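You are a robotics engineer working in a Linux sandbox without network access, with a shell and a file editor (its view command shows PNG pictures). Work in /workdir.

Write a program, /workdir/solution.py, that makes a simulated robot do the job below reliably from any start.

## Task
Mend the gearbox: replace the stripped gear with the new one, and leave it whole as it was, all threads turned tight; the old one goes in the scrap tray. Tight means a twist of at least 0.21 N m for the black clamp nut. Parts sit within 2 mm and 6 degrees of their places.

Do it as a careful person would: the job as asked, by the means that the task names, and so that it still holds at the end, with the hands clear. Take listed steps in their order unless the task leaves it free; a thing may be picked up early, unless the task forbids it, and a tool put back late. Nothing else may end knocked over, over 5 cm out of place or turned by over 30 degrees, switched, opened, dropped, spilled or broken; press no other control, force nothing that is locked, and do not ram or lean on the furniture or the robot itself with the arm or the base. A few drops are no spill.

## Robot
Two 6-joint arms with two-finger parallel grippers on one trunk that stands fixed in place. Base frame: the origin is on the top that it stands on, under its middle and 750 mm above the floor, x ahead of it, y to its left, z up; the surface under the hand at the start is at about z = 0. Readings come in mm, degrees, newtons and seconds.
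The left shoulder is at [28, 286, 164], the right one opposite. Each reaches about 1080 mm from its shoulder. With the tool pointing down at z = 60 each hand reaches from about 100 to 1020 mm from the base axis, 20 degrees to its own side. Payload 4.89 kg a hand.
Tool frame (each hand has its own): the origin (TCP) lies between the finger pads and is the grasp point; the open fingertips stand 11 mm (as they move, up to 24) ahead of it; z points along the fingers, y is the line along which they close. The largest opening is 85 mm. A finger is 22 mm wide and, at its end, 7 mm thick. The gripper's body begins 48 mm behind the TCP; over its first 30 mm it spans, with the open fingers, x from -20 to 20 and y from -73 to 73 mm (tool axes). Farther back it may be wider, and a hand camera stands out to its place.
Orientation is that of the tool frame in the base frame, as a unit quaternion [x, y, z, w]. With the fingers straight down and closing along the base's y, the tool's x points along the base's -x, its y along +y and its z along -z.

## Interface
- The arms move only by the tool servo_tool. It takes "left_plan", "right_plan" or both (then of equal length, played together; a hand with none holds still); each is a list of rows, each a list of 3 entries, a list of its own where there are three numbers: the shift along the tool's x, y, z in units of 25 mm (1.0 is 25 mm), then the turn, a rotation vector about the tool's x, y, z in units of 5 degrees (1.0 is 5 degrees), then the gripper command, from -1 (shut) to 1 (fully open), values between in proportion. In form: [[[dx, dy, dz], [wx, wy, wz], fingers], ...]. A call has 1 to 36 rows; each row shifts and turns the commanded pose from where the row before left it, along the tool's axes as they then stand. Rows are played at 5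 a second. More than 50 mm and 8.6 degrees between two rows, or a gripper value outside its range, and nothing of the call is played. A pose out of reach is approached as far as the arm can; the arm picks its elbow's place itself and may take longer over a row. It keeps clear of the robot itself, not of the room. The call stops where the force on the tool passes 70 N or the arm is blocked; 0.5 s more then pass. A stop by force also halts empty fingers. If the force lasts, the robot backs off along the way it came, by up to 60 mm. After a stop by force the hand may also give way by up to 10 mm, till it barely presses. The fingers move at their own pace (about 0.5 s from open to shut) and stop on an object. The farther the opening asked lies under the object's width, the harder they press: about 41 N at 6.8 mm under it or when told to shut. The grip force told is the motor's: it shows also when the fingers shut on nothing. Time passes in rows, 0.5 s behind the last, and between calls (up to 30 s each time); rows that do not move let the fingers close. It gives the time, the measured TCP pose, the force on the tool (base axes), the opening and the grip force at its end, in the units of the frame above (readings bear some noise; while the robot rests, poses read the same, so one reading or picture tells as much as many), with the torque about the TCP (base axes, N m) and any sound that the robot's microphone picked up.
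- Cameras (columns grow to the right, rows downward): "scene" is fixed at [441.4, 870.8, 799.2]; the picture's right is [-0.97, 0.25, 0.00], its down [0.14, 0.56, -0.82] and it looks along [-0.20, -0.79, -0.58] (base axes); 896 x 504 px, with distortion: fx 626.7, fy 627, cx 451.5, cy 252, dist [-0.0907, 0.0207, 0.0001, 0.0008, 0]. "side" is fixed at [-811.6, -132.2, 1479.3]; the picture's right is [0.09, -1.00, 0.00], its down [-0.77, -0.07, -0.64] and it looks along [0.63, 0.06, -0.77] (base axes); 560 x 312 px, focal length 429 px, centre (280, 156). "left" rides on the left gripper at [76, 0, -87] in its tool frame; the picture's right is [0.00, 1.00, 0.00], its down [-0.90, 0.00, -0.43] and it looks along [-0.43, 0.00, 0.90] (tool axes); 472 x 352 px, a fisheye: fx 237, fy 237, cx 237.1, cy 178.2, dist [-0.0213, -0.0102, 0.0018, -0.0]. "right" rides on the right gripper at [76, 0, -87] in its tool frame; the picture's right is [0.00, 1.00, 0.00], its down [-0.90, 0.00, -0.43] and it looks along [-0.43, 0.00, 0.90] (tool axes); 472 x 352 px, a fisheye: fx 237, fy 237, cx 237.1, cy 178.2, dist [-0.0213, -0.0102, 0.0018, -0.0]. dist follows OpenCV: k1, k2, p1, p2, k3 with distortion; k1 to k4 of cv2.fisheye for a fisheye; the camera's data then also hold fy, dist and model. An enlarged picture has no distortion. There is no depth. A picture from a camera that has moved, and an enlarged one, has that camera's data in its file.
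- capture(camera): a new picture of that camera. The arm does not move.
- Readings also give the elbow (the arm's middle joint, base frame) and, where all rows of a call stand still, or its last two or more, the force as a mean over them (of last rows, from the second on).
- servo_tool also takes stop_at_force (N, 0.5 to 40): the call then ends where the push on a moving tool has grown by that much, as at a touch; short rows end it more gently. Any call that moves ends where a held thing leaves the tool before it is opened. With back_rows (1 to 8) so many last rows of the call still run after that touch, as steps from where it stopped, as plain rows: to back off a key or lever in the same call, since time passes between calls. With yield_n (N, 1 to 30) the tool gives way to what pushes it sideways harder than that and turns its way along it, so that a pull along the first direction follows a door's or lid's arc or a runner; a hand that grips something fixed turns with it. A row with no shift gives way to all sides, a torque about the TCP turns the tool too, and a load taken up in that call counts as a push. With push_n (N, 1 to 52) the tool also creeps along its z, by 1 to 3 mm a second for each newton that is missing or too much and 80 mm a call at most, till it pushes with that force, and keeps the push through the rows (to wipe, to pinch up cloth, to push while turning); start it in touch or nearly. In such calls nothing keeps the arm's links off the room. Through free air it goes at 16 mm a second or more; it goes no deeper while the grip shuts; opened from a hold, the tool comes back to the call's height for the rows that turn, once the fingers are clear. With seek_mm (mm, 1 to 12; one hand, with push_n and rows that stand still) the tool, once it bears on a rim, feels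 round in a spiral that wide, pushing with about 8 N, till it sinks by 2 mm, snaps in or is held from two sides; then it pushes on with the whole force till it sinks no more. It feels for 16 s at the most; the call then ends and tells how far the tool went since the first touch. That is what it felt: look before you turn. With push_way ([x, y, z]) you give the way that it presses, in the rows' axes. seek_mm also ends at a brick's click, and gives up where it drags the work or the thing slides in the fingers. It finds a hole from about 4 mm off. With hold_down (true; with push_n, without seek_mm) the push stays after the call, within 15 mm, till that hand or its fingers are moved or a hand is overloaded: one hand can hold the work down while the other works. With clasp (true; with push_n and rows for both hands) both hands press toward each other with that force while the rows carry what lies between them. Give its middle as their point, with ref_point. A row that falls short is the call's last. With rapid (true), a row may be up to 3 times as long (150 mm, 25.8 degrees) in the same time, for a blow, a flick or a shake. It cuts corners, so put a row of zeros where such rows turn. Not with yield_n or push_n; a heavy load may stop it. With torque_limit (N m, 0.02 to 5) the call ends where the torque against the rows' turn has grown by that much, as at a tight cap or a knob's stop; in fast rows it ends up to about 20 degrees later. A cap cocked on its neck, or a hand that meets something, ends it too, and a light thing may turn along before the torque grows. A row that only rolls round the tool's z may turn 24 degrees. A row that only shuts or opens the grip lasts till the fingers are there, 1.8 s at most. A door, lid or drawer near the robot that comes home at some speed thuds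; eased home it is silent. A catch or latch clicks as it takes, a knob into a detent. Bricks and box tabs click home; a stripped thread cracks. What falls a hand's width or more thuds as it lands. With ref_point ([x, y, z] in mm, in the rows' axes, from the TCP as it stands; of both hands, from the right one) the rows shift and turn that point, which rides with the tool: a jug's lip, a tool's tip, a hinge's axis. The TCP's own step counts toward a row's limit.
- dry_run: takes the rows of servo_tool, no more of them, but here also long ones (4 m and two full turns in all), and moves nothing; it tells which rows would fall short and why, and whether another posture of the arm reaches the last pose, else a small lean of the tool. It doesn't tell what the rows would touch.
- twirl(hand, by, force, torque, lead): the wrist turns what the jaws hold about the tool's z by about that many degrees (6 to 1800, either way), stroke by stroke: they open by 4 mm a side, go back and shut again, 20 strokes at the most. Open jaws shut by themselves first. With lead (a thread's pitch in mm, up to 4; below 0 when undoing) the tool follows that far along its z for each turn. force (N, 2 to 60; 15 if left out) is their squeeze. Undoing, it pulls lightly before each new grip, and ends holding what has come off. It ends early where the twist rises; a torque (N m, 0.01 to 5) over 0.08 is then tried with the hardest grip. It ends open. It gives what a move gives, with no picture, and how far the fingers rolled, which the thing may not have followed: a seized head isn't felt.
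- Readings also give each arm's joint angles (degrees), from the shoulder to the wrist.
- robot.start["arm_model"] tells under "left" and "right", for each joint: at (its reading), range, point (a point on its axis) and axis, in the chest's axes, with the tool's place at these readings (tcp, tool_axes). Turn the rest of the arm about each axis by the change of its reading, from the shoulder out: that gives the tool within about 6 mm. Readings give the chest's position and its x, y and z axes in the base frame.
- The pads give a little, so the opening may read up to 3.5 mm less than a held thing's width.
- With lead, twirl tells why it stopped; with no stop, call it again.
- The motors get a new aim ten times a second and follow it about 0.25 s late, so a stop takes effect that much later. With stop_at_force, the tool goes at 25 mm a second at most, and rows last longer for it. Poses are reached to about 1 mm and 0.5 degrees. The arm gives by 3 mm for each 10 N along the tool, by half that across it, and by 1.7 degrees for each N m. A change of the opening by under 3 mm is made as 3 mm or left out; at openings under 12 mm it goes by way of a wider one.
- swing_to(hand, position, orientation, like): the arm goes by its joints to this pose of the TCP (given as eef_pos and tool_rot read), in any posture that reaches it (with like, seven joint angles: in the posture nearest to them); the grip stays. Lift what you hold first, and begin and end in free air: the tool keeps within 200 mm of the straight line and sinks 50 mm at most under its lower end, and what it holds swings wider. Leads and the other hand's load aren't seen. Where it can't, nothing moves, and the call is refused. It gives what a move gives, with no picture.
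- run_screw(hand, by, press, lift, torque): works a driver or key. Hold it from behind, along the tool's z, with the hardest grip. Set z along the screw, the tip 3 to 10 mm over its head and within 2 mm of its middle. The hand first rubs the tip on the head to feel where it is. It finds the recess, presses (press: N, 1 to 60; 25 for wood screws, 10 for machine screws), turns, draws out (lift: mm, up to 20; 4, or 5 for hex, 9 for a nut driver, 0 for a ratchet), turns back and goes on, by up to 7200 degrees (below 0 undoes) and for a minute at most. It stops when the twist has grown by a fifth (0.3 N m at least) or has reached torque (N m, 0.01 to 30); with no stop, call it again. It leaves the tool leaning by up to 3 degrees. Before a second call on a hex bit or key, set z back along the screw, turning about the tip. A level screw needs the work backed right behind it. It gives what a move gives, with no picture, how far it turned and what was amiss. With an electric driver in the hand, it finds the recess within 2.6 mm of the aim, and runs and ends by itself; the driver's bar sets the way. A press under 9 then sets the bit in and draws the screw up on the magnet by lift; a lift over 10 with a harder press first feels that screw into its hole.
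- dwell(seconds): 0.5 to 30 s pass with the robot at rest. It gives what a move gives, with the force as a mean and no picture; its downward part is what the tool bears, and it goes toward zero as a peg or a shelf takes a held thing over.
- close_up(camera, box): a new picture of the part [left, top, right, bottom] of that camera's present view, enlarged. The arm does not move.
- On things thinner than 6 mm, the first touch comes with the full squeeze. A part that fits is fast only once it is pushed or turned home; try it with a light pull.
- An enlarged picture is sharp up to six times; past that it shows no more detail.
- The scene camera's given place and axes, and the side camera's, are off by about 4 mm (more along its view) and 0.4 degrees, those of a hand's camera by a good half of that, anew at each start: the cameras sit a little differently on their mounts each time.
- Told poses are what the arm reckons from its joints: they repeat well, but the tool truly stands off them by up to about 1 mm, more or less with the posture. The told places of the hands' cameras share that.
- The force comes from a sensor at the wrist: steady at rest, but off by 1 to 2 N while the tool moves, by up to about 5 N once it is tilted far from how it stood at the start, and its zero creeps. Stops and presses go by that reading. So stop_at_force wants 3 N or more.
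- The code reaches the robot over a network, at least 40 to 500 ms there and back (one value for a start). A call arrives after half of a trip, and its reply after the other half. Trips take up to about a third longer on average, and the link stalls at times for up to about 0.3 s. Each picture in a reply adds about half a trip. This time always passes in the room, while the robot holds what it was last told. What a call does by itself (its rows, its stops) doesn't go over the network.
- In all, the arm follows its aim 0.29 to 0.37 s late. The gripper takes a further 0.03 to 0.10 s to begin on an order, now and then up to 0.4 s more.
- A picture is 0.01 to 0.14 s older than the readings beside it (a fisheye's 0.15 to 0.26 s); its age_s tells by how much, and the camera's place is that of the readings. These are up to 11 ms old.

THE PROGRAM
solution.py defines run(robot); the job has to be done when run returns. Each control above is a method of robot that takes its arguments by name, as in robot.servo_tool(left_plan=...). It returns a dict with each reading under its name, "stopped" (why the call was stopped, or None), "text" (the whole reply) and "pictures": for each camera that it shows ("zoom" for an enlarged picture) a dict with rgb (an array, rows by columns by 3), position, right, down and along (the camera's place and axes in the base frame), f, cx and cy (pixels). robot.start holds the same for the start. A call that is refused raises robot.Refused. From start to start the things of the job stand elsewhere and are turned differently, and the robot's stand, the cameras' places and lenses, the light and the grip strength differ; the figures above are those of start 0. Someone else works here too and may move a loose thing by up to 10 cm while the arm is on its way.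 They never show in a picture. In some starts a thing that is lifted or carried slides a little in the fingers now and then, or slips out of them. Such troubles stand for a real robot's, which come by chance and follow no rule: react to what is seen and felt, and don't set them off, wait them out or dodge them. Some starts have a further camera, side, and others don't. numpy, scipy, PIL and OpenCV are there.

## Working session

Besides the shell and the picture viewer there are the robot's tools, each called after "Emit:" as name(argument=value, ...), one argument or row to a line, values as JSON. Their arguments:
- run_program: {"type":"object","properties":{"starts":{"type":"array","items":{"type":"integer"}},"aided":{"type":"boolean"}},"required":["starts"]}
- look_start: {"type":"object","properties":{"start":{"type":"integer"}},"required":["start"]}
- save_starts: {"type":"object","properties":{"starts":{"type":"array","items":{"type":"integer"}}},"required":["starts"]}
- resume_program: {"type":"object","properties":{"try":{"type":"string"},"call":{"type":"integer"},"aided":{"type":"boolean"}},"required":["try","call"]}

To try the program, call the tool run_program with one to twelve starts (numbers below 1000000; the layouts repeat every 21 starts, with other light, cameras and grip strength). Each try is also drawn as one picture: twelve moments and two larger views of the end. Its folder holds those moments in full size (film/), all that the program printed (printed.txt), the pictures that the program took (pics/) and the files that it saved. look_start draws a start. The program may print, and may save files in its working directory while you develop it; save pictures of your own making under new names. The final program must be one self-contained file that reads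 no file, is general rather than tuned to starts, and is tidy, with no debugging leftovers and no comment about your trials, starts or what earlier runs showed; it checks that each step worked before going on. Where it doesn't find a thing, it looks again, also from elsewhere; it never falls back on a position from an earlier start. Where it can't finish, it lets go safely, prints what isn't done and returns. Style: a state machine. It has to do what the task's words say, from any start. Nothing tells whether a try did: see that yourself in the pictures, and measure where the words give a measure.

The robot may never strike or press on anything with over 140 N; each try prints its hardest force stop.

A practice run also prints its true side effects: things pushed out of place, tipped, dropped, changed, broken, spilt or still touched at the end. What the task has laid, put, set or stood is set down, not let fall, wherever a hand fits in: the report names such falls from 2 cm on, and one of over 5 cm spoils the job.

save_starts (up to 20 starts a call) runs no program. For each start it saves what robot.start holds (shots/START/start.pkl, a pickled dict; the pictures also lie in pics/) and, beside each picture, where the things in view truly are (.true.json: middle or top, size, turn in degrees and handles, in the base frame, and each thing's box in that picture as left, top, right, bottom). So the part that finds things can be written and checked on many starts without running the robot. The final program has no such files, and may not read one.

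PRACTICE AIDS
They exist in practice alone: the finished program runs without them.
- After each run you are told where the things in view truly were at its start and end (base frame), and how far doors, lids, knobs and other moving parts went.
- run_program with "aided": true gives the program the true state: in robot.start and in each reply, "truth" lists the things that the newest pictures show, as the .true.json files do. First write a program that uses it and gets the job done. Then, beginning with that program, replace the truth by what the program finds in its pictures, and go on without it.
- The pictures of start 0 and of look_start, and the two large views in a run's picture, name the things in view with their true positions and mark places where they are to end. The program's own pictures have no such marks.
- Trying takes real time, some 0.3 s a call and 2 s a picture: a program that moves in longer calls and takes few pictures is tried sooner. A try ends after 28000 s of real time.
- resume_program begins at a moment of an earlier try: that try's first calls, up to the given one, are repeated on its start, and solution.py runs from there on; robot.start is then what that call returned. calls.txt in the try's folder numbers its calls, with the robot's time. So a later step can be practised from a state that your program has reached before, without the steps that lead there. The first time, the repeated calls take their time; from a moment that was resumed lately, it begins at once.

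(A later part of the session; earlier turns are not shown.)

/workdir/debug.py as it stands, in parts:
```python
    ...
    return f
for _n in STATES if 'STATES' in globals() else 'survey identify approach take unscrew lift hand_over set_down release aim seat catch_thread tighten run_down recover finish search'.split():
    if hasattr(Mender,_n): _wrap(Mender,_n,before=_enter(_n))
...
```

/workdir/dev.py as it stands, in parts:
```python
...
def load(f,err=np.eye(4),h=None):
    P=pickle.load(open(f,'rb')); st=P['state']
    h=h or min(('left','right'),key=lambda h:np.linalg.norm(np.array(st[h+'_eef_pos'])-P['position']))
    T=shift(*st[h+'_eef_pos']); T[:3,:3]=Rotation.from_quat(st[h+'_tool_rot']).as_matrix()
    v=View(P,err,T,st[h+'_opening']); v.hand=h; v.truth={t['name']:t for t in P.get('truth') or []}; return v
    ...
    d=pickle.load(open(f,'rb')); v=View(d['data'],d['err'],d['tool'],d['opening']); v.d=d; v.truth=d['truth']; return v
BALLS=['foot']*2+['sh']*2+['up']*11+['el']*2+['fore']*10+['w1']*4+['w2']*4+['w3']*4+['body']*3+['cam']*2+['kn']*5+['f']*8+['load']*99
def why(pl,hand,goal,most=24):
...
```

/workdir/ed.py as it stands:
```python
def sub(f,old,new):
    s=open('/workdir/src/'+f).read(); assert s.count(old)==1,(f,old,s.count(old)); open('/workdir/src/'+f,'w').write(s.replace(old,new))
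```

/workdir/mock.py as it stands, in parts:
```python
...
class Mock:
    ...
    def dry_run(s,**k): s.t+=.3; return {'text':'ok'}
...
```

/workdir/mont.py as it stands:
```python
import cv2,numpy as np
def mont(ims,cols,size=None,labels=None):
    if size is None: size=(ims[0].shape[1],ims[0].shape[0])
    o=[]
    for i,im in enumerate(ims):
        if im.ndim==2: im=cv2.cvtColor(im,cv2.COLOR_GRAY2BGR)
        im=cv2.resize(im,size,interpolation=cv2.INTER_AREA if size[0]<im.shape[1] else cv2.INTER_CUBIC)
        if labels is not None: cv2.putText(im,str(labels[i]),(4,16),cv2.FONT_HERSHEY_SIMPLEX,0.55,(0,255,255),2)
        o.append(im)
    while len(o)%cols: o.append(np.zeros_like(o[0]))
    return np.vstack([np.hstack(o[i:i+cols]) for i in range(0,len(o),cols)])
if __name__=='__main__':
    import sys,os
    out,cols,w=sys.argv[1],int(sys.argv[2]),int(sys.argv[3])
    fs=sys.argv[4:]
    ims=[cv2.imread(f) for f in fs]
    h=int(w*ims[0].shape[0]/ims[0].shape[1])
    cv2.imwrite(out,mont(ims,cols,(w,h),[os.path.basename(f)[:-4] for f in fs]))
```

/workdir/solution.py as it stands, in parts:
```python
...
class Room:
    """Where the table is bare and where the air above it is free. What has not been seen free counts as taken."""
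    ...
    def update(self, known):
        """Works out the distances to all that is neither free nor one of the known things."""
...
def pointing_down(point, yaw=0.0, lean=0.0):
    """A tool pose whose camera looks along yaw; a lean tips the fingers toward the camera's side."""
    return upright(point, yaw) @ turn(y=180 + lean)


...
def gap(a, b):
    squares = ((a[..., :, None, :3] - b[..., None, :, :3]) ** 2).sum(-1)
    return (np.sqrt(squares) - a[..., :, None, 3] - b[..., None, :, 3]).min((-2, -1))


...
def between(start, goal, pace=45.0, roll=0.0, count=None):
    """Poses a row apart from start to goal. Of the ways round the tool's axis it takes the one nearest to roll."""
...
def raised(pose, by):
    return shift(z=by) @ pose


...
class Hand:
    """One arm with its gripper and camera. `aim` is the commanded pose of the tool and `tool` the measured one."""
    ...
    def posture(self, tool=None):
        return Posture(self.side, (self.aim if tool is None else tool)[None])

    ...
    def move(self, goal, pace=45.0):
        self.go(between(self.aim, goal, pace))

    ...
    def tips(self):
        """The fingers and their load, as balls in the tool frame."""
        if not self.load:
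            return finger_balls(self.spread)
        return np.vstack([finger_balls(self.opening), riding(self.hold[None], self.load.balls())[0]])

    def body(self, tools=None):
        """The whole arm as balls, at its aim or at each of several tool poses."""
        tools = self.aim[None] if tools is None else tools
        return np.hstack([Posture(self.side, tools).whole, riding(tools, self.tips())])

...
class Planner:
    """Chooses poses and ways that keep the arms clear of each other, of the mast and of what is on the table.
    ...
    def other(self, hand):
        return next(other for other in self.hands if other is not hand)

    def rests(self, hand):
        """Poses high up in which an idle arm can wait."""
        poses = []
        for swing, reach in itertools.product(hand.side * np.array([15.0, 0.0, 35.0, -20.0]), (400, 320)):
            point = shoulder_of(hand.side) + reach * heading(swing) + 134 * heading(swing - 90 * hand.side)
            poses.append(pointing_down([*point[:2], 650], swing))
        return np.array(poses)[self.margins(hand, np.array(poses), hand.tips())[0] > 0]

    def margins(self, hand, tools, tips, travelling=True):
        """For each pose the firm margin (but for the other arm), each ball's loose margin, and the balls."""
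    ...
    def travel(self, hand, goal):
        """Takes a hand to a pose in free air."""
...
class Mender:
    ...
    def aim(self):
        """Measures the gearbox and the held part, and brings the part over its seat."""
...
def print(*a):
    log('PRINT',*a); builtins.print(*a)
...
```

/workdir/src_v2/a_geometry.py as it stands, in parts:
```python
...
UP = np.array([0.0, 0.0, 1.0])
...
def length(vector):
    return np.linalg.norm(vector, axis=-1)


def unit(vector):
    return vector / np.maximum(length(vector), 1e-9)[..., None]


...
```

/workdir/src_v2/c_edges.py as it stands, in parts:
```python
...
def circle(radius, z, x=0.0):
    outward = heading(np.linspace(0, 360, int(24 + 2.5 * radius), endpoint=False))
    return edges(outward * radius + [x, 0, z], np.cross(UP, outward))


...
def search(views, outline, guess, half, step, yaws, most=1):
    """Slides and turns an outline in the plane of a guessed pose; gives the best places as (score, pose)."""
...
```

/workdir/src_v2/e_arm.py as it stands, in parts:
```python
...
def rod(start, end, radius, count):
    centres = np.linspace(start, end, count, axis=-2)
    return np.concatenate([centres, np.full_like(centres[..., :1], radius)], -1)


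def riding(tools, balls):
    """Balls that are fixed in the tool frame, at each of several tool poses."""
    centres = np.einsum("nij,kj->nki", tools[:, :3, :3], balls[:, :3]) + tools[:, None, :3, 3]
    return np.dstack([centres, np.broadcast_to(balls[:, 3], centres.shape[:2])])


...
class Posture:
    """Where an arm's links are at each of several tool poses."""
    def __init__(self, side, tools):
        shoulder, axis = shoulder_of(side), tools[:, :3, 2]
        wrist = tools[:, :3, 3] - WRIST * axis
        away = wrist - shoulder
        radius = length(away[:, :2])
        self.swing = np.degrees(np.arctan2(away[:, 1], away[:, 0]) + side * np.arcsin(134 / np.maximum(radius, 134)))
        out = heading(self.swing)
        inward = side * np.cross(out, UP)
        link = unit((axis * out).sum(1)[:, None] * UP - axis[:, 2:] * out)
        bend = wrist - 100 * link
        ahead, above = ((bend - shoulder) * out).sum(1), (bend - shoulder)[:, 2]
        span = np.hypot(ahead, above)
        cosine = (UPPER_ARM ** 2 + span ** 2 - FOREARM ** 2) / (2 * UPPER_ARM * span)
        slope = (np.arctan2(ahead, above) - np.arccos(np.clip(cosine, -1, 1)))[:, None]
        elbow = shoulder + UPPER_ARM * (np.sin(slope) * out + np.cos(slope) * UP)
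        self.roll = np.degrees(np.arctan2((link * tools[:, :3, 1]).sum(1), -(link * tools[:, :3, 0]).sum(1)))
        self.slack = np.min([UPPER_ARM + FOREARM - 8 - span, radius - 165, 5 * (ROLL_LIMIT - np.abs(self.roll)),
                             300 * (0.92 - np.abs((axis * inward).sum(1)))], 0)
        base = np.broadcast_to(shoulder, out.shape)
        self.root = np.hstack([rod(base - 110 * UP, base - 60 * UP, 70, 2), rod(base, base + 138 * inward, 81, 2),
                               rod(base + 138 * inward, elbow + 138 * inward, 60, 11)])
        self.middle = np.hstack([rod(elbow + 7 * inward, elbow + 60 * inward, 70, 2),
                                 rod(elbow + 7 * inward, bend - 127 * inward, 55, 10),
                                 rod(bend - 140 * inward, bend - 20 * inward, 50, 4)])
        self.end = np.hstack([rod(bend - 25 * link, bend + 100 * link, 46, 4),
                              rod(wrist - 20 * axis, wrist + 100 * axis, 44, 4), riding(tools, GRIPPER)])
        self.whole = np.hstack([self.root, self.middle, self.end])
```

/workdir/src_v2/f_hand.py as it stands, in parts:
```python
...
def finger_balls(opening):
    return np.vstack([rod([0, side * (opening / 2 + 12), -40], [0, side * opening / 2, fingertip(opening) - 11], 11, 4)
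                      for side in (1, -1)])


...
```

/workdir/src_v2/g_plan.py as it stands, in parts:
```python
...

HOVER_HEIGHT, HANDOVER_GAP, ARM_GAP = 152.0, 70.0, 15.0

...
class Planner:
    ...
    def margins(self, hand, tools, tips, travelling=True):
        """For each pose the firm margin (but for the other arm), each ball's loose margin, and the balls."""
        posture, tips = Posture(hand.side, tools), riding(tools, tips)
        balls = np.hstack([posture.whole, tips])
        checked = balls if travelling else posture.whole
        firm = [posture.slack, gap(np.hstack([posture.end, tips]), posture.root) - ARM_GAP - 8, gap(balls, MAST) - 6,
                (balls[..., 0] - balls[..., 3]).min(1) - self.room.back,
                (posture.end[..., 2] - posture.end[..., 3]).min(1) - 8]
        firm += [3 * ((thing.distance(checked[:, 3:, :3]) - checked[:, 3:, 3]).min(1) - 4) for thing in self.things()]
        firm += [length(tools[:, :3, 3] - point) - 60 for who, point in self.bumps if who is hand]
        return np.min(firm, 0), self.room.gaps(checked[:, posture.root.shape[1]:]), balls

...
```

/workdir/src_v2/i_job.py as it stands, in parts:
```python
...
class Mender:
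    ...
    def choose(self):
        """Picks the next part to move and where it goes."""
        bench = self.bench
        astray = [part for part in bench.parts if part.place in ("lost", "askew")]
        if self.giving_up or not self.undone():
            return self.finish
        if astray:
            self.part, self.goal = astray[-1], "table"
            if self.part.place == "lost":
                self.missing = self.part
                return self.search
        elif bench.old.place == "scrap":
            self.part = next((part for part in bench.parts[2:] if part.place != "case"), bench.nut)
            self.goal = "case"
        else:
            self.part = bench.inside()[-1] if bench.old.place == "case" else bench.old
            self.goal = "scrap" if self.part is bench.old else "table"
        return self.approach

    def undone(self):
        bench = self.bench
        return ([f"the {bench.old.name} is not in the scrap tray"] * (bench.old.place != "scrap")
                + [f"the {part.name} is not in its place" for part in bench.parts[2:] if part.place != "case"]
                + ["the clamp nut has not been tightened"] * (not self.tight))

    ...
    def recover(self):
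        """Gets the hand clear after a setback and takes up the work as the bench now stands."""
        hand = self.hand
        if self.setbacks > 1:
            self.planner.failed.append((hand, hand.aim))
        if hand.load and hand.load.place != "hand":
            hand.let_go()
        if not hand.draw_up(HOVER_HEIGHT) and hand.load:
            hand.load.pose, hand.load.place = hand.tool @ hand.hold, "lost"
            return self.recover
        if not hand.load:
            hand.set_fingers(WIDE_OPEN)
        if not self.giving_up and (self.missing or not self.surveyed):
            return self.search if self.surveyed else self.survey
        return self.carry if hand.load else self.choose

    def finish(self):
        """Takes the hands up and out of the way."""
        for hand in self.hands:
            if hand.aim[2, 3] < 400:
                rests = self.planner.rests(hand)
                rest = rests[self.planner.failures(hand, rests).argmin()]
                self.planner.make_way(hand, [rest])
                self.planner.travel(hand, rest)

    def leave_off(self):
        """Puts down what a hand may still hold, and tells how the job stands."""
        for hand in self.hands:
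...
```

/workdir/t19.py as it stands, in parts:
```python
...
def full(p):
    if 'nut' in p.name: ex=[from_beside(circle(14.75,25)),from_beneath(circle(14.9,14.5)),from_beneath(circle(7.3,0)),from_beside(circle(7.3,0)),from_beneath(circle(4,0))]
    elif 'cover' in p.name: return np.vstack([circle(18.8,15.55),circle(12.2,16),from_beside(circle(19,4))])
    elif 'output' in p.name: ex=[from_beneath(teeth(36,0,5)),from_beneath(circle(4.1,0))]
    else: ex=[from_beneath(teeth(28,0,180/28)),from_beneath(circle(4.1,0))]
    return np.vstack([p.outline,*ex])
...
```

```bash
cd /workdir && grep -B3 -A1 -m3 DRY runs/022_start75/log.txt | cut -c1-200;  grep -B6 -m2 DRY runs/022_start74/log.txt | cut -c1-200
cat > x6.py <<'E'

import pickle,re
def run(robot):
    hands=[Hand(robot,'left'),Hand(robot,'right')]; room=Room(); room.seen_free[:]=True; room.seen_free[0,0]=False; room.update([]); room.back=-190
    pl=Planner(hands,room); rng=np.random.default_rng(int(abs(hands[0].tool[0,3])*10)); out=[]
    for h in hands: h.move(raised(h.aim,max(420-h.aim[2,3],0)))
    for h in hands: pl.travel(h,pl.rests(h)[0])
    def probe(B,n):
        A=pl.other(B); body=A.body(); k=0
        for _ in range(600):
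            if k>=n: break
            g=pointing_down([rng.uniform(80,520),rng.uniform(-480,480),rng.choice([40,100,152,300,450,650])],rng.uniform(0,360),rng.choice([0,0,15,-15,30]))
            if B.posture(g).slack[0]<10: continue
            tr=np.array(between(B.aim,g,3,(B.posture(g).roll-B.posture().roll)[0])); firm,_,balls=pl.margins(B,tr,B.tips()); gp=gap(balls,body)
            if gp.min()>-5 or gp[0]<50: continue
            e=int(np.argmax(gp<-5)); s=int(np.argmax(gp<70))
            if firm[:e].min()<15 or e-s<8: continue
            rows=[tr[int(i)] for i in np.unique(np.linspace(s,e,35).astype(int))]
            t=robot.dry_run(**B.rows(rows))['text']; k+=1
            out.append(dict(A=A.side,a=A.tool,rows=rows,text=t))
    for B in hands: probe(B,25)
    for A in hands:
        B=pl.other(A)
        for y in (0,-150):
            g=pointing_down([rng.uniform(150,260),y*A.side,rng.uniform(190,260)],rng.uniform(-90,90)-60*A.side)
            try: pl.travel(A,raised(g,420-g[2,3])); pl.travel(A,g)
            except Trouble as t: print(t); continue
            probe(B,25); A.move(raised(g,420-g[2,3]))
        pl.travel(A,pl.rests(A)[0])
    pickle.dump(out,open('probe.pkl','wb')); print(len(out))
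E
cat src/*.py x6.py > solution.py
```

```text
274/474       loc v42 n354 share 0.74 (104.0 -149.2 54.3) y70.7 t0.0 d (0.2 0.0 0.0) 0.0
274/474   sight_case None (119.1 -154.5 0.0) y-19.4 t0.0 err (1.1 0.5 -7.0) y1 truetilt 0
275/474       loc v43 n354 share 0.81 (104.1 -149.2 54.3) y70.7 t0.0 d (0.1 0.0 0.0) -0.0
275/474   sight new gear None (104.1 -149.2 54.3) y70.7 t0.0 err (1.1 -0.2 0.4) y-0 truetilt 0
275/474 STATE approach output gear case left cpu84
275/474   plan left lean 0 w 24 (250.1 -219.7 36.7) y160.1 t180.0 taker None
276/474     DRY left hand would fall short: row 4, 10, 11 (row 4: the arm would meet the other arm; short by 29.0 mm and 8.0 degrees; no clear posture reaches the last pose from here; it does with the
277/474     DRY left hand would fall short: row 14, 16, 17 (row 14: the arm would meet the other arm; short by 6.0 mm and 7.0 degrees; no clear posture reaches the last pose from here; it does with th
```

Emit:
run_program(
  starts=[19,18,16],
  aided=true,
)

```text
start 19: the program ran to its end; ended at 101 s after 198 calls; force stops 0; side effects: none; picture: runs/023_start19/film.png
truly, at the start (base frame, mm): gearbox case middle [197.0, 3.0, 45.0], turned -107.0 degrees; brass pinion middle [213.0, 57.0, 59.0], turned -107.0 degrees; new gear middle [206.0, 229.0, 14.0], turned -107.0 degrees; orange output gear middle [188.0, -27.0, 82.0], turned -107.0 degrees; clear gearbox cover middle [197.0, 3.0, 84.0], turned -107.0 degrees; black clamp nut middle [202.0, 18.0, 93.0], turned -107.0 degrees; stripped gear middle [202.0, 18.0, 64.0], turned -107.0 degrees; gears scrap top [222.0, -291.0, 4.0], turned -87.0 degrees; gearbox leaflet middle [472.0, 109.0, 133.0], turned -93.0 degrees; scrap tray middle [222.0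, -291.0, 26.0], turned -87.0 degrees; green plug middle [376.0, -547.0, 11.0], turned -180.0 degrees; green plug middle [332.0, -547.0, 11.0], turned 180.0 degrees
truly, at the end (base frame, mm): gearbox case middle [197.0, 3.0, 45.0], turned -107.0 degrees; brass pinion middle [213.0, 57.0, 59.0], turned -107.0 degrees; new gear middle [206.0, 229.0, 14.0], turned -107.0 degrees; orange output gear middle [188.0, -27.0, 82.0], turned -107.0 degrees; clear gearbox cover middle [197.0, 3.0, 84.0], turned -107.0 degrees; black clamp nut middle [202.0, 18.0, 93.0], turned -107.0 degrees; stripped gear middle [202.0, 18.0, 64.0], turned -107.0 degrees; gears scrap top [222.0, -291.0, 4.0], turned -87.0 degrees
the left arm found no free way
125

start 18: the program ran to its end; ended at 114 s after 190 calls; force stops 0; side effects: none; picture: runs/023_start18/film.png
truly, at the start (base frame, mm): gearbox case middle [174.0, 8.0, 45.0], turned -84.0 degrees; brass pinion middle [169.0, 64.0, 59.0], turned -84.0 degrees; new gear middle [237.0, 217.0, 14.0], turned -67.0 degrees; orange output gear middle [177.0, -24.0, 82.0], turned -84.0 degrees; clear gearbox cover middle [174.0, 8.0, 84.0], turned -84.0 degrees; black clamp nut middle [173.0, 24.0, 93.0], turned -84.0 degrees; stripped gear middle [173.0, 24.0, 64.0], turned -84.0 degrees; gears scrap top [235.0, -299.0, 4.0], turned -84.0 degrees; gearbox leaflet middle [482.0, 61.0, 133.0], turned -79.0 degrees; scrap tray middle [235.0, -299.0, 26.0], turned -84.0 degrees; spares tray middle [241.0, 219.0, 21.0], turned -67.0 degrees
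truly, at the end (base frame, mm): gearbox case middle [174.0, 8.0, 45.0], turned -84.0 degrees; brass pinion middle [169.0, 64.0, 59.0], turned -84.0 degrees; new gear middle [237.0, 217.0, 14.0], turned -67.0 degrees; orange output gear middle [177.0, -24.0, 82.0], turned -84.0 degrees; clear gearbox cover middle [174.0, 8.0, 84.0], turned -84.0 degrees; black clamp nut middle [173.0, 24.0, 93.0], turned -84.0 degrees; stripped gear middle [173.0, 24.0, 64.0], turned -84.0 degrees; gears scrap top [235.0, -299.0, 4.0], turned -84.0 degrees
the left arm found no free way
125

start 16: the program ran to its end; ended at 120 s after 155 calls; force stops 0; side effects: none; picture: runs/023_start16/film.png
truly, at the start (base frame, mm): gearbox case middle [198.0, 55.0, 45.0], turned -69.0 degrees; brass pinion middle [178.0, 107.0, 59.0], turned -69.0 degrees; new gear middle [215.0, 321.0, 14.0], turned -68.0 degrees; orange output gear middle [210.0, 25.0, 82.0], turned -69.0 degrees; clear gearbox cover middle [198.0, 55.0, 84.0], turned -69.0 degrees; black clamp nut middle [192.0, 70.0, 93.0], turned -69.0 degrees; stripped gear middle [192.0, 70.0, 64.0], turned -69.0 degrees; gears scrap top [226.0, -281.0, 4.0], turned -96.0 degrees; gearbox leaflet middle [469.0, -62.0, 133.0], turned -78.0 degrees; blue t-shirt middle [311.0, 572.0, 28.0], its own corners (two of the hem, then the upper outer ends) [[252.0, 520.0, 2.0], [290.0, 608.0, 1.0], [369.0, 508.0, 1.0], [327.0, 525.0, 37.0]], the middle of its top edge [335.0, 535.0, 29.0], 22% lying open; spares tray middle [219.0, 323.0, 21.0], turned -68.0 degrees
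truly, at the end (base frame, mm): gearbox case middle [198.0, 55.0, 45.0], turned -69.0 degrees; brass pinion middle [178.0, 107.0, 59.0], turned -69.0 degrees; new gear middle [215.0, 321.0, 14.0], turned -68.0 degrees; orange output gear middle [210.0, 25.0, 82.0], turned -69.0 degrees; clear gearbox cover middle [198.0, 55.0, 84.0], turned -69.0 degrees; black clamp nut middle [192.0, 70.0, 93.0], turned -69.0 degrees; stripped gear middle [192.0, 70.0, 64.0], turned -69.0 degrees; gears scrap top [226.0, -281.0, 4.0], turned -96.0 degrees
125
```

```bash
cd /workdir && cat > t22.py <<'E'
from dev import *
import re,collections
D=sum([pickle.load(open(f,'rb')) for f in glob.glob('runs/023*/probe.pkl')],[])
def body(side,t): return np.hstack([Posture(side,t[None]).whole,riding(t[None],finger_balls(85))])[0]
R=collections.defaultdict(list); none=collections.Counter(); S=[]
for d in D:
    m=re.search(r'\(row (\d+): ([^;]*);',d['text'])
    i=int(m.group(1))-1 if m else -1
    a,b=body(d['A'],d['a']),body(-d['A'],d['rows'][i])
    G=length(a[:,None,:3]-b[None,:,:3])-a[:,None,3]-b[None,:,3]; p,q=np.unravel_index(G.argmin(),G.shape)
    key=tuple(sorted((BALLS[p],BALLS[q])))
    if not m or 'other arm' not in m.group(2): none[(m and m.group(2),key)]+=1; continue
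    R[key].append(round(G.min())); S.append((d,i))
for k in sorted(R): print(k,len(R[k]),sorted(R[k]) if len(R[k])<14 else np.percentile(R[k],[0,10,25,50,75,90,100]))
print(none)
E
python3 t22.py
```

```text
('body', 'fore') 2 [6, 14]
('body', 'w1') 1 [14]
('body', 'w2') 2 [0, 5]
('body', 'w3') 2 [-2, 0]
('cam', 'fore') 7 [5, 7, 8, 11, 12, 13, 19]
('cam', 'sh') 3 [14, 14, 15]
('cam', 'up') 25 [-6.  -3.   6.  13.  28.  33.8 40. ]
('cam', 'w1') 3 [5, 8, 9]
('cam', 'w2') 2 [-6, -6]
('cam', 'w3') 20 [-7.   -6.   -5.   -2.    3.25 11.1  12.  ]
('f', 'fore') 11 [9, 9, 13, 13, 14, 14, 15, 15, 15, 16, 18]
('f', 'sh') 9 [3, 8, 13, 13, 17, 19, 21, 24, 24]
('f', 'w1') 5 [-8, 4, 8, 8, 11]
('f', 'w2') 3 [-3, 4, 4]
('f', 'w3') 9 [-8, -5, -3, 0, 2, 4, 5, 5, 10]
('fore', 'kn') 4 [15, 20, 23, 24]
('fore', 'w2') 21 [-7. -6. -1.  2.  4.  6.  8.]
('fore', 'w3') 3 [-6, 6, 21]
('kn', 'sh') 6 [1, 2, 2, 11, 11, 12]
('kn', 'up') 26 [-3.   6.5 11.  19.5 28.  34.5 52. ]
('kn', 'w1') 6 [-1, 9, 9, 10, 16, 21]
('kn', 'w2') 8 [-4, -4, -3, -1, 1, 1, 2, 4]
('kn', 'w3') 15 [-8.  -4.8 -2.5 -2.   0.5  4.4 13. ]
('up', 'w2') 21 [-6. -5.  1. 13. 30. 38. 39.]
('up', 'w3') 23 [-2.  1.  7. 27. 37. 43. 49.]
('w1', 'w2') 4 [-1, -1, 1, 5]
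('w1', 'w3') 1 [-1]
('w2', 'w2') 1 [4]
('w2', 'w3') 13 [-8, -7, -7, -6, -6, -5, -5, -3, -1, -1, -1, 2, 4]
('w3', 'w3') 1 [-1]
Counter({(None, ('w2', 'w3')): 36, (None, ('cam', 'up')): 12, (None, ('up', 'w2')): 11, ('joint 6 at its end (1 is at the shoulder)', ('kn', 'up')): 9, (None, ('w2', 'w2')): 9, (None, ('cam', 'w3')): 7, (None, ('up', 'w3')): 6, (None, ('kn', 'w3')): 4, (None, ('body', 'cam')): 3, (None, ('cam', 'w2')): 3, (None, ('cam', 'f')): 2, (None, ('f', 'up')): 2, ('joint 6 at its end (1 is at the shoulder)', ('up', 'w2')): 2, (None, ('kn', 'w2')): 2, (None, ('body', 'kn')): 1, (None, ('f', 'kn')): 1, (None, ('cam', 'w1')): 1, (None, ('kn', 'kn')): 1, (None, ('body', 'w3')): 1, ('joint 6 at its end (1 is at the shoulder)', ('body', 'up')): 1, ('joint 6 at its end (1 is at the shoulder)', ('up', 'w3')): 1, ('joint 6 at its end (1 is at the shoulder)', ('kn', 'sh')): 1, (None, ('w3', 'w3')): 1, (None, ('f', 'w1')): 1})
```

```bash
cd /workdir && cat >> t22.py <<'E'
print()
rows=[]
for d,i in S:
    a,b=body(d['A'],d['a']),body(-d['A'],d['rows'][i])
    for a,b in ((a,b),(b,a)):
        G=length(a[:,None,:3]-b[None,:,:3])-a[:,None,3]-b[None,:,3]; p,q=np.unravel_index(G.argmin(),G.shape)
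        if BALLS[p]=='up':
            z=unit(a[14,:3]-a[4,:3]); u=unit(a[3,:3]-a[2,:3]); x=np.cross(u,z)
            rows.append((p,G.min(),np.c_[(b[:,:3]-a[4,:3])@np.c_[x,u,z],b[:,3]],q))
for k in range(4,15): print(k-4,sorted(round(r[1]) for r in rows if r[0]==k))
from scipy.optimize import least_squares
big=[r for r in rows if r[0]>=12]
def res(p):
    return [min((length(r[2][:,:3]-[0,p[0],p[1]])-r[2][:,3]-p[2]).min(), (np.hypot(np.hypot(r[2][:,0],r[2][:,1]),np.maximum(r[2][:,2]-p[4],0))-r[2][:,3]-p[3]).min()) for r in big]
s=least_squares(res,[0,400,90,60,380],loss='soft_l1',f_scale=4); print(s.x,np.sort(s.fun).round())
E
python3 t22.py | tail -16
```

```text
('w2', 'w3') 13 [-8, -7, -7, -6, -6, -5, -5, -3, -1, -1, -1, 2, 4]
('w3', 'w3') 1 [-1]
Counter({(None, ('w2', 'w3')): 36, (None, ('cam', 'up')): 12, (None, ('up', 'w2')): 11, ('joint 6 at its end (1 is at the shoulder)', ('kn', 'up')): 9, (None, ('w2', 'w2')): 9, (None, ('cam', 'w3')): 7, (None, ('up', 'w3')): 6, (None, ('kn', 'w3')): 4, (None, ('body', 'cam')): 3, (None, ('cam', 'w2')): 3, (None, ('cam', 'f')): 2, (None, ('f', 'up')): 2, ('joint 6 at its end (1 is at the shoulder)', ('up', 'w2')): 2, (None, ('kn', 'w2')): 2, (None, ('body', 'kn')): 1, (None, ('f', 'kn')): 1, (None, ('cam', 'w1')): 1, (None, ('kn', 'kn')): 1, (None, ('body', 'w3')): 1, ('joint 6 at its end (1 is at the shoulder)', ('body', 'up')): 1, ('joint 6 at its end (1 is at the shoulder)', ('up', 'w3')): 1, ('joint 6 at its end (1 is at the shoulder)', ('kn', 'sh')): 1, (None, ('w3', 'w3')): 1, (None, ('f', 'w1')): 1})

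0 []
1 []
2 [0, 7, 9, 9, 12, 13, 13, 13, 17, 19, 20, 20]
3 [-6, 1, 4, 6, 6, 7, 10, 19, 19, 29]
4 [-6, -3, 0, 14, 20, 29, 34, 35, 35]
5 [-5, 5, 7, 8, 17, 24]
6 [-5, 8, 8, 10, 13, 20, 22, 25, 28, 29, 31, 32]
7 [-6, -5, -2, 2, 7, 8, 13, 13, 27, 28, 29, 30, 31, 32]
8 [25, 26, 27, 29, 33, 37, 38, 39]
9 [38, 39, 44, 45, 49]
10 [-2, 0, 1, 1, 1, 4, 6, 15, 24, 25, 28, 34, 37, 37, 38, 39, 40, 49, 52]
[ 16.53 387.58  87.21  60.   380.  ] [-5. -5. -4. -4. -4. -4. -4. -4. -3. -3. -3. -2. -2. -1. -1.  0.  0.  0.  1.  1.  2.  2.  2.  3.  3.  3.  3.  5.  7.  9. 11. 15.]
```

```bash
cd /workdir && cat >> t22.py <<'E'
print()
def seg(P,a,b):
    t=np.clip((P-a)@(b-a)/((b-a)@(b-a)),0,1); return length(P-a-t[:,None]*(b-a))
def res(p): return [(seg(r[2][:,:3],np.array([0,p[0],0]),np.array([0,p[1],p[2]]))-r[2][:,3]-p[3]).min() for r in rows]
s=least_squares(res,[0,0,400,80],loss='soft_l1',f_scale=4); print(s.x,np.sort(s.fun).round())
im=np.full((500,500,3),255,np.uint8)
for r in rows:
    c=r[2][r[3]]; d=np.hypot(c[0],c[1])
    if c[2]<410:
        p=c[:2]*(d-c[3])/d; cv2.circle(im,(int(250+2*p[0]),int(250-2*p[1])),3,(int(255-c[2]*.6),0,int(c[2]*.6)),-1)
        print(c[2].round(),p.round(),BALLS[r[3]],end=' | ')
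cv2.circle(im,(250,250),120,(0,150,0)); cv2.circle(im,(250,250),160,(0,150,0)); cv2.imwrite('v/a.jpg',im)
E
python3 t22.py | tail -5
```

```text
[-36.78  28.74 406.02  72.61] [-31. -29. -21. -21. -19. -17. -17. -17. -15. -13. -12. -10. -10.  -9.  -9.  -8.  -7.  -6.  -6.  -5.  -5.  -4.  -4.  -4.  -3.  -3.  -3.  -3.  -3.  -2.  -2.  -2.  -2.  -2.  -2.  -2.  -2.  -1.  -1.
  -1.  -1.  -1.  -1.  -0.  -0.  -0.  -0.  -0.   0.   0.   0.   1.   1.   1.   1.   1.   1.   1.   1.   2.   2.   2.   2.   2.   2.   3.   3.   3.   3.   4.   4.   4.   4.   5.   5.   5.   6.   6.
   6.   6.   7.   7.   7.   7.   8.   8.   9.  10.  11.  13.  15.  15.  21.  21.  21.]
326.0 [-7. 84.] cam | 190.0 [59. 65.] kn | 82.0 [59. 31.] cam | 329.0 [ 9. 92.] w3 | 302.0 [10. 89.] w3 | 109.0 [48. 39.] cam | 219.0 [50. 46.] kn | 347.0 [40. 90.] w3 | 84.0 [45. 57.] cam | 309.0 [ 0. 90.] w2 | 151.0 [64. 66.] kn | 212.0 [56. 36.] w2 | 268.0 [-10.  86.] cam | 224.0 [43. 71.] kn | 354.0 [-7. 96.] w2 | 129.0 [-20.  62.] kn | 302.0 [-5. 87.] cam | 405.0 [-32. 106.] kn | 253.0 [-22.  88.] w3 | 262.0 [33. 85.] cam | 144.0 [ 7. 87.] kn | 112.0 [-12.  63.] cam | 333.0 [-63.  60.] w3 | 89.0 [-56.  53.] kn | 351.0 [18. 96.] w2 | 178.0 [37. 43.] kn | 283.0 [46. 33.] w3 | 300.0 [41. 53.] w2 | 237.0 [70. 40.] kn | 88.0 [ 3. 72.] cam | 347.0 [72. 48.] w3 | 184.0 [29. 90.] kn | 248.0 [28. 64.] kn | 285.0 [-13.  90.] kn | 373.0 [58. 78.] w2 | 307.0 [24. 84.] w2 | 278.0 [18. 48.] cam | 256.0 [47. 57.] w3 | 317.0 [ 6. 90.] w2 | 380.0 [-36.  98.] w3 | 332.0 [-23.  85.] cam | 407.0 [-12.  97.] w2 | 124.0 [-22.  75.] kn | 104.0 [-34.  70.] kn | 118.0 [-54.  39.] kn | 97.0 [-46.  64.] kn | 121.0 [-0. 54.] cam | 238.0 [-14.  83.] kn | 176.0 [14. 94.] cam | 381.0 [37. 91.] w3 | 256.0 [-58.  67.] cam | 295.0 [-48.  40.] w3 | 172.0 [-25.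  76.] kn | 393.0 [-34.  99.] w3 | 248.0 [38. 39.] w2 | 263.0 [46. 50.] w3 | 268.0 [20. 76.] kn | 91.0 [39. 57.] cam | 220.0 [42. 35.] w2 | 104.0 [48. 33.] cam | 395.0 [ 21. 106.] kn | 306.0 [16. 52.] cam | 284.0 [23. 68.] w2 | 187.0 [63. 36.] kn | 305.0 [44. 57.] w2 | 137.0 [39. 68.] kn | 183.0 [36. 39.] w2 | 90.0 [-12.  72.] cam | 91.0 [66. 19.] cam | 113.0 [44. 40.] cam | 84.0 [-23.  69.] cam | 79.0 [16. 78.] cam | 261.0 [-8. 67.] w2 | 155.0 [ 2. 59.] w3 | 119.0 [-7. 69.] kn | 232.0 [-13.  74.] kn | 310.0 [22. 63.] cam | 220.0 [-27.  58.] kn | 
```

View /workdir/v/a.jpg

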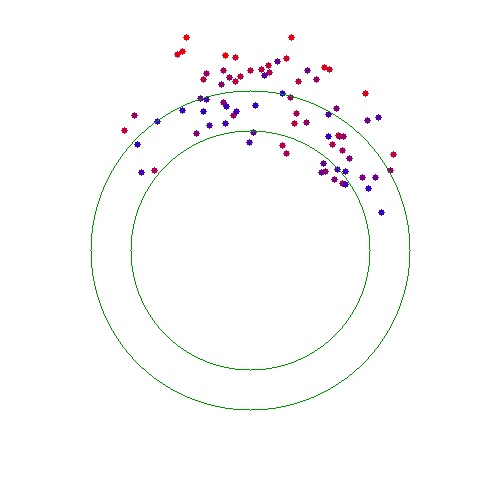

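```bash
cd /workdir && python3 - <<'E'
from ed import sub
sub('e_arm.py','''rod(base - 110 * UP, base - 60 * UP, 70, 2), rod(base, base + 138 * inward, 81, 2),
                               rod(base + 138 * inward, elbow + 138 * inward, 60, 11)])
        self.middle = np.hstack([rod(elbow + 7 * inward, elbow + 60 * inward, 70, 2),''','''rod(base - 110 * UP, base, 72, 3),
                               rod(base + 138 * inward, elbow + 148 * inward, 81, 12)])
        self.middle = np.hstack([rod(elbow + 7 * inward, elbow + 70 * inward, 70, 2),''')
sub('g_plan.py','152.0, 70.0, 15.0','152.0, 70.0, 22.0')
sub('g_plan.py','- ARM_GAP - 8,','- ARM_GAP,')
sub('i_job.py','''            return self.search if self.surveyed else self.survey
        return self.carry if hand.load else self.choose

    def finish(self):
        """Takes the hands up and out of the way."""
''','''            return self.search if self.surveyed else self.survey
        if hand.load:
            return self.carry
        return self.withdraw if self.setbacks % 2 == 0 else self.choose

    def withdraw(self):
        """Takes the hands up and out of the way, for a fresh start or for good."""
''')
sub('i_job.py','''                self.planner.travel(hand, rest)

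''','''                self.planner.travel(hand, rest)
        return self.choose if self.undone() and not self.giving_up else None

''')
sub('i_job.py','return self.finish','return self.withdraw')
E
sed -i "s/^BALLS=\['foot'\]\*2+\['sh'\]\*2/BALLS=['foot']*3+['sh']*1/" dev.py; sed -i 's/recover finish search/recover withdraw search/' debug.py; ./mockall.sh
```

```text
 1 13 OK t480 n222 cpu29 -190.0 13 27 51 47 5 cla:l>(350,-80) cov:l>(430,-40) out:l>(550,-40) str:l>(250,40) str:r15>s new:l>c out:l>c cov:l>c cla:l>c
10 approach: no hand reaches the clamp nut
 1 12 FAIL t47 n21 cpu2 -360.0 43 255 150 93 22 
 1 11 OK t552 n307 cpu23 -190.0 18 22 148 29 22 cla:l>(190,-20) cov:l>(530,200) out:l>(250,-220) str:l>s new:r>(230,40) new:l15>c out:l>c cov:l>c cla:l>c
 1 10 OK t486 n226 cpu30 -190.0 34 26 50 57 15 cla:l>(550,0) cov:l>(550,120) out:l>(250,-160) str:l>(310,120) str:r15>s new:l>c out:l>c cov:l>c cla:l>c
 1 17 OK t390 n174 cpu16 -110.0 -12 240 122 128 15 cla:l>(510,20) cov:l>(570,-60) out:l>(570,80) str:l15>s new:r15>c out:l>c cov:l>c cla:l>c
 1 0 OK t473 n235 cpu16 -190.0 28 28 154 33 15 cla:r>(270,80) cov:l>(230,-180) out:l>(510,220) str:l15>s new:r>c out:l>c cov:l>c cla:r>c
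 1 9 OK t460 n226 cpu14 -190.0 24 31 77 37 15 cla:r>(270,360) cov:l>(270,-60) out:l>(390,300) str:l>s new:r>c out:l>c cov:l>c cla:r>c
 1 1 OK t434 n177 cpu24 -190.0 7 22 72 41 11 cla:r>(390,-240) cov:r>(630,200) out:r>(390,-320) str:l15>s new:r>c out:r>c cov:r>c cla:r>c
 1 2 OK t427 n178 cpu16 -190.0 28 23 62 46 15 cla:r>(490,-300) cov:r>(390,-360) out:r>(310,-120) str:l>s new:r>c out:r>c cov:r>c cla:r>c
 1 3 OK t457 n228 cpu16 -190.0 23 28 160 32 15 cla:l>(250,-220) cov:l>(510,300) out:l>(270,0) str:l>s new:r15>c out:l>c cov:l>c cla:l>c
 1 4 OK t460 n222 cpu13 -190.0 20 25 108 20 15 cla:r>(270,140) cov:r>(290,-100) out:r>(190,180) str:l>s new:r>c out:r>c cov:l>c cla:r>c
 1 5 OK t418 n180 cpu17 -190.0 35 28 119 16 15 cla:r>(350,300) cov:l>(390,180) out:l>(530,320) str:l>s new:r>c out:l>c cov:l>c cla:r>c
 1 6 OK t474 n232 cpu16 -190.0 1 32 45 36 15 cla:r>(290,400) cov:r>(370,360) out:r>(250,100) str:l>s new:r15>c out:r15>c cov:l>c cla:r>c
 1 7 OK t424 n190 cpu16 -190.0 26 37 94 54 15 cla:l>(270,-20) cov:l>(390,240) out:l>(330,60) str:l15>s new:r>(190,20) new:l>c out:l>c cov:l>c cla:l>c
 1 8 OK t455 n205 cpu22 -190.0 25 23 107 42 15 cla:l>(210,0) cov:l>(450,220) out:l>(290,-20) str:l>s new:r>(310,120) new:l>c out:l>c cov:l>c cla:l>c
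 1 14 OK t440 n215 cpu18 -190.0 40 27 80 47 15 cla:r>(330,-100) cov:r>(390,-280) out:r>(270,140) str:l>s new:r>c out:r>c cov:r>c cla:r>c
 1 15 OK t485 n241 cpu15 -190.0 -2 23 114 23 3 cla:l>(230,60) cov:l>(330,-420) out:l>(570,-240) str:l>s new:r15>c out:r15>c cov:l>c cla:l>c
 1 16 OK t403 n175 cpu14 -190.0 21 22 95 44 11 cla:r>(290,-80) cov:r>(290,200) out:r>(330,-160) str:l15>s new:r>c out:r>c cov:r>c cla:r>c
 1 18 OK t452 n221 cpu20 -190.0 17 31 115 60 15 cla:r>(310,-100) cov:r>(430,-260) out:r>(310,0) str:l>s new:r>c out:r>c cov:r>c cla:r>c
 1 19 OK t418 n178 cpu12 -190.0 25 27 95 6 15 cla:r>(270,380) cov:r>(290,-120) out:r>(210,420) str:l>s new:r>c out:r15>c cov:l>c cla:r>c
 2 set_down: the right arm found no free way
 1 20 OK t450 n200 cpu26 -190.0 18 26 69 47 15 cla:r>(390,-240) cov:r>(390,-320) out:r>(330,-200) str:l>s new:r>c out:r>c cov:r>c cla:r>c
```

```bash
cd /workdir && ls && wc -l src/*.py
```

```text
__pycache__
build.sh
dbg.pkl
debug.py
dev.py
e1.py
e2.py
e3.py
e4.py
e5.py
e6.py
e7.py
e8.py
ed.py
fit0.py
fit1.py
idx.py
inject.py
kin0.py
lib0.py
mock.py
mockall.sh
mont.py
mount2.pkl
overviews
pics
room_show.py
runs
shots
solution.py
src
src_v1
src_v2
st.sh
start0
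sv.py
sv2.py
t1.py
t10.py
t11.py
t12.py
t13.py
t14.py
t15.py
t16.py
t17.py
t18.py
t19.py
t2.py
t20.py
t21.py
t22.py
t3.py
t3b.py
t4.py
t5.py
t6.py
t7.py
t8.py
t9.py
tq.py
truth.py
v
x1.py
x2.py
x3.py
x4.py
x5.py
x6.py
   86 src/a_geometry.py
   82 src/b_view.py
  253 src/c_edges.py
  261 src/d_things.py
   69 src/e_arm.py
  193 src/f_hand.py
  184 src/g_plan.py
  278 src/h_eyes.py
  488 src/i_job.py
 1894 total
```

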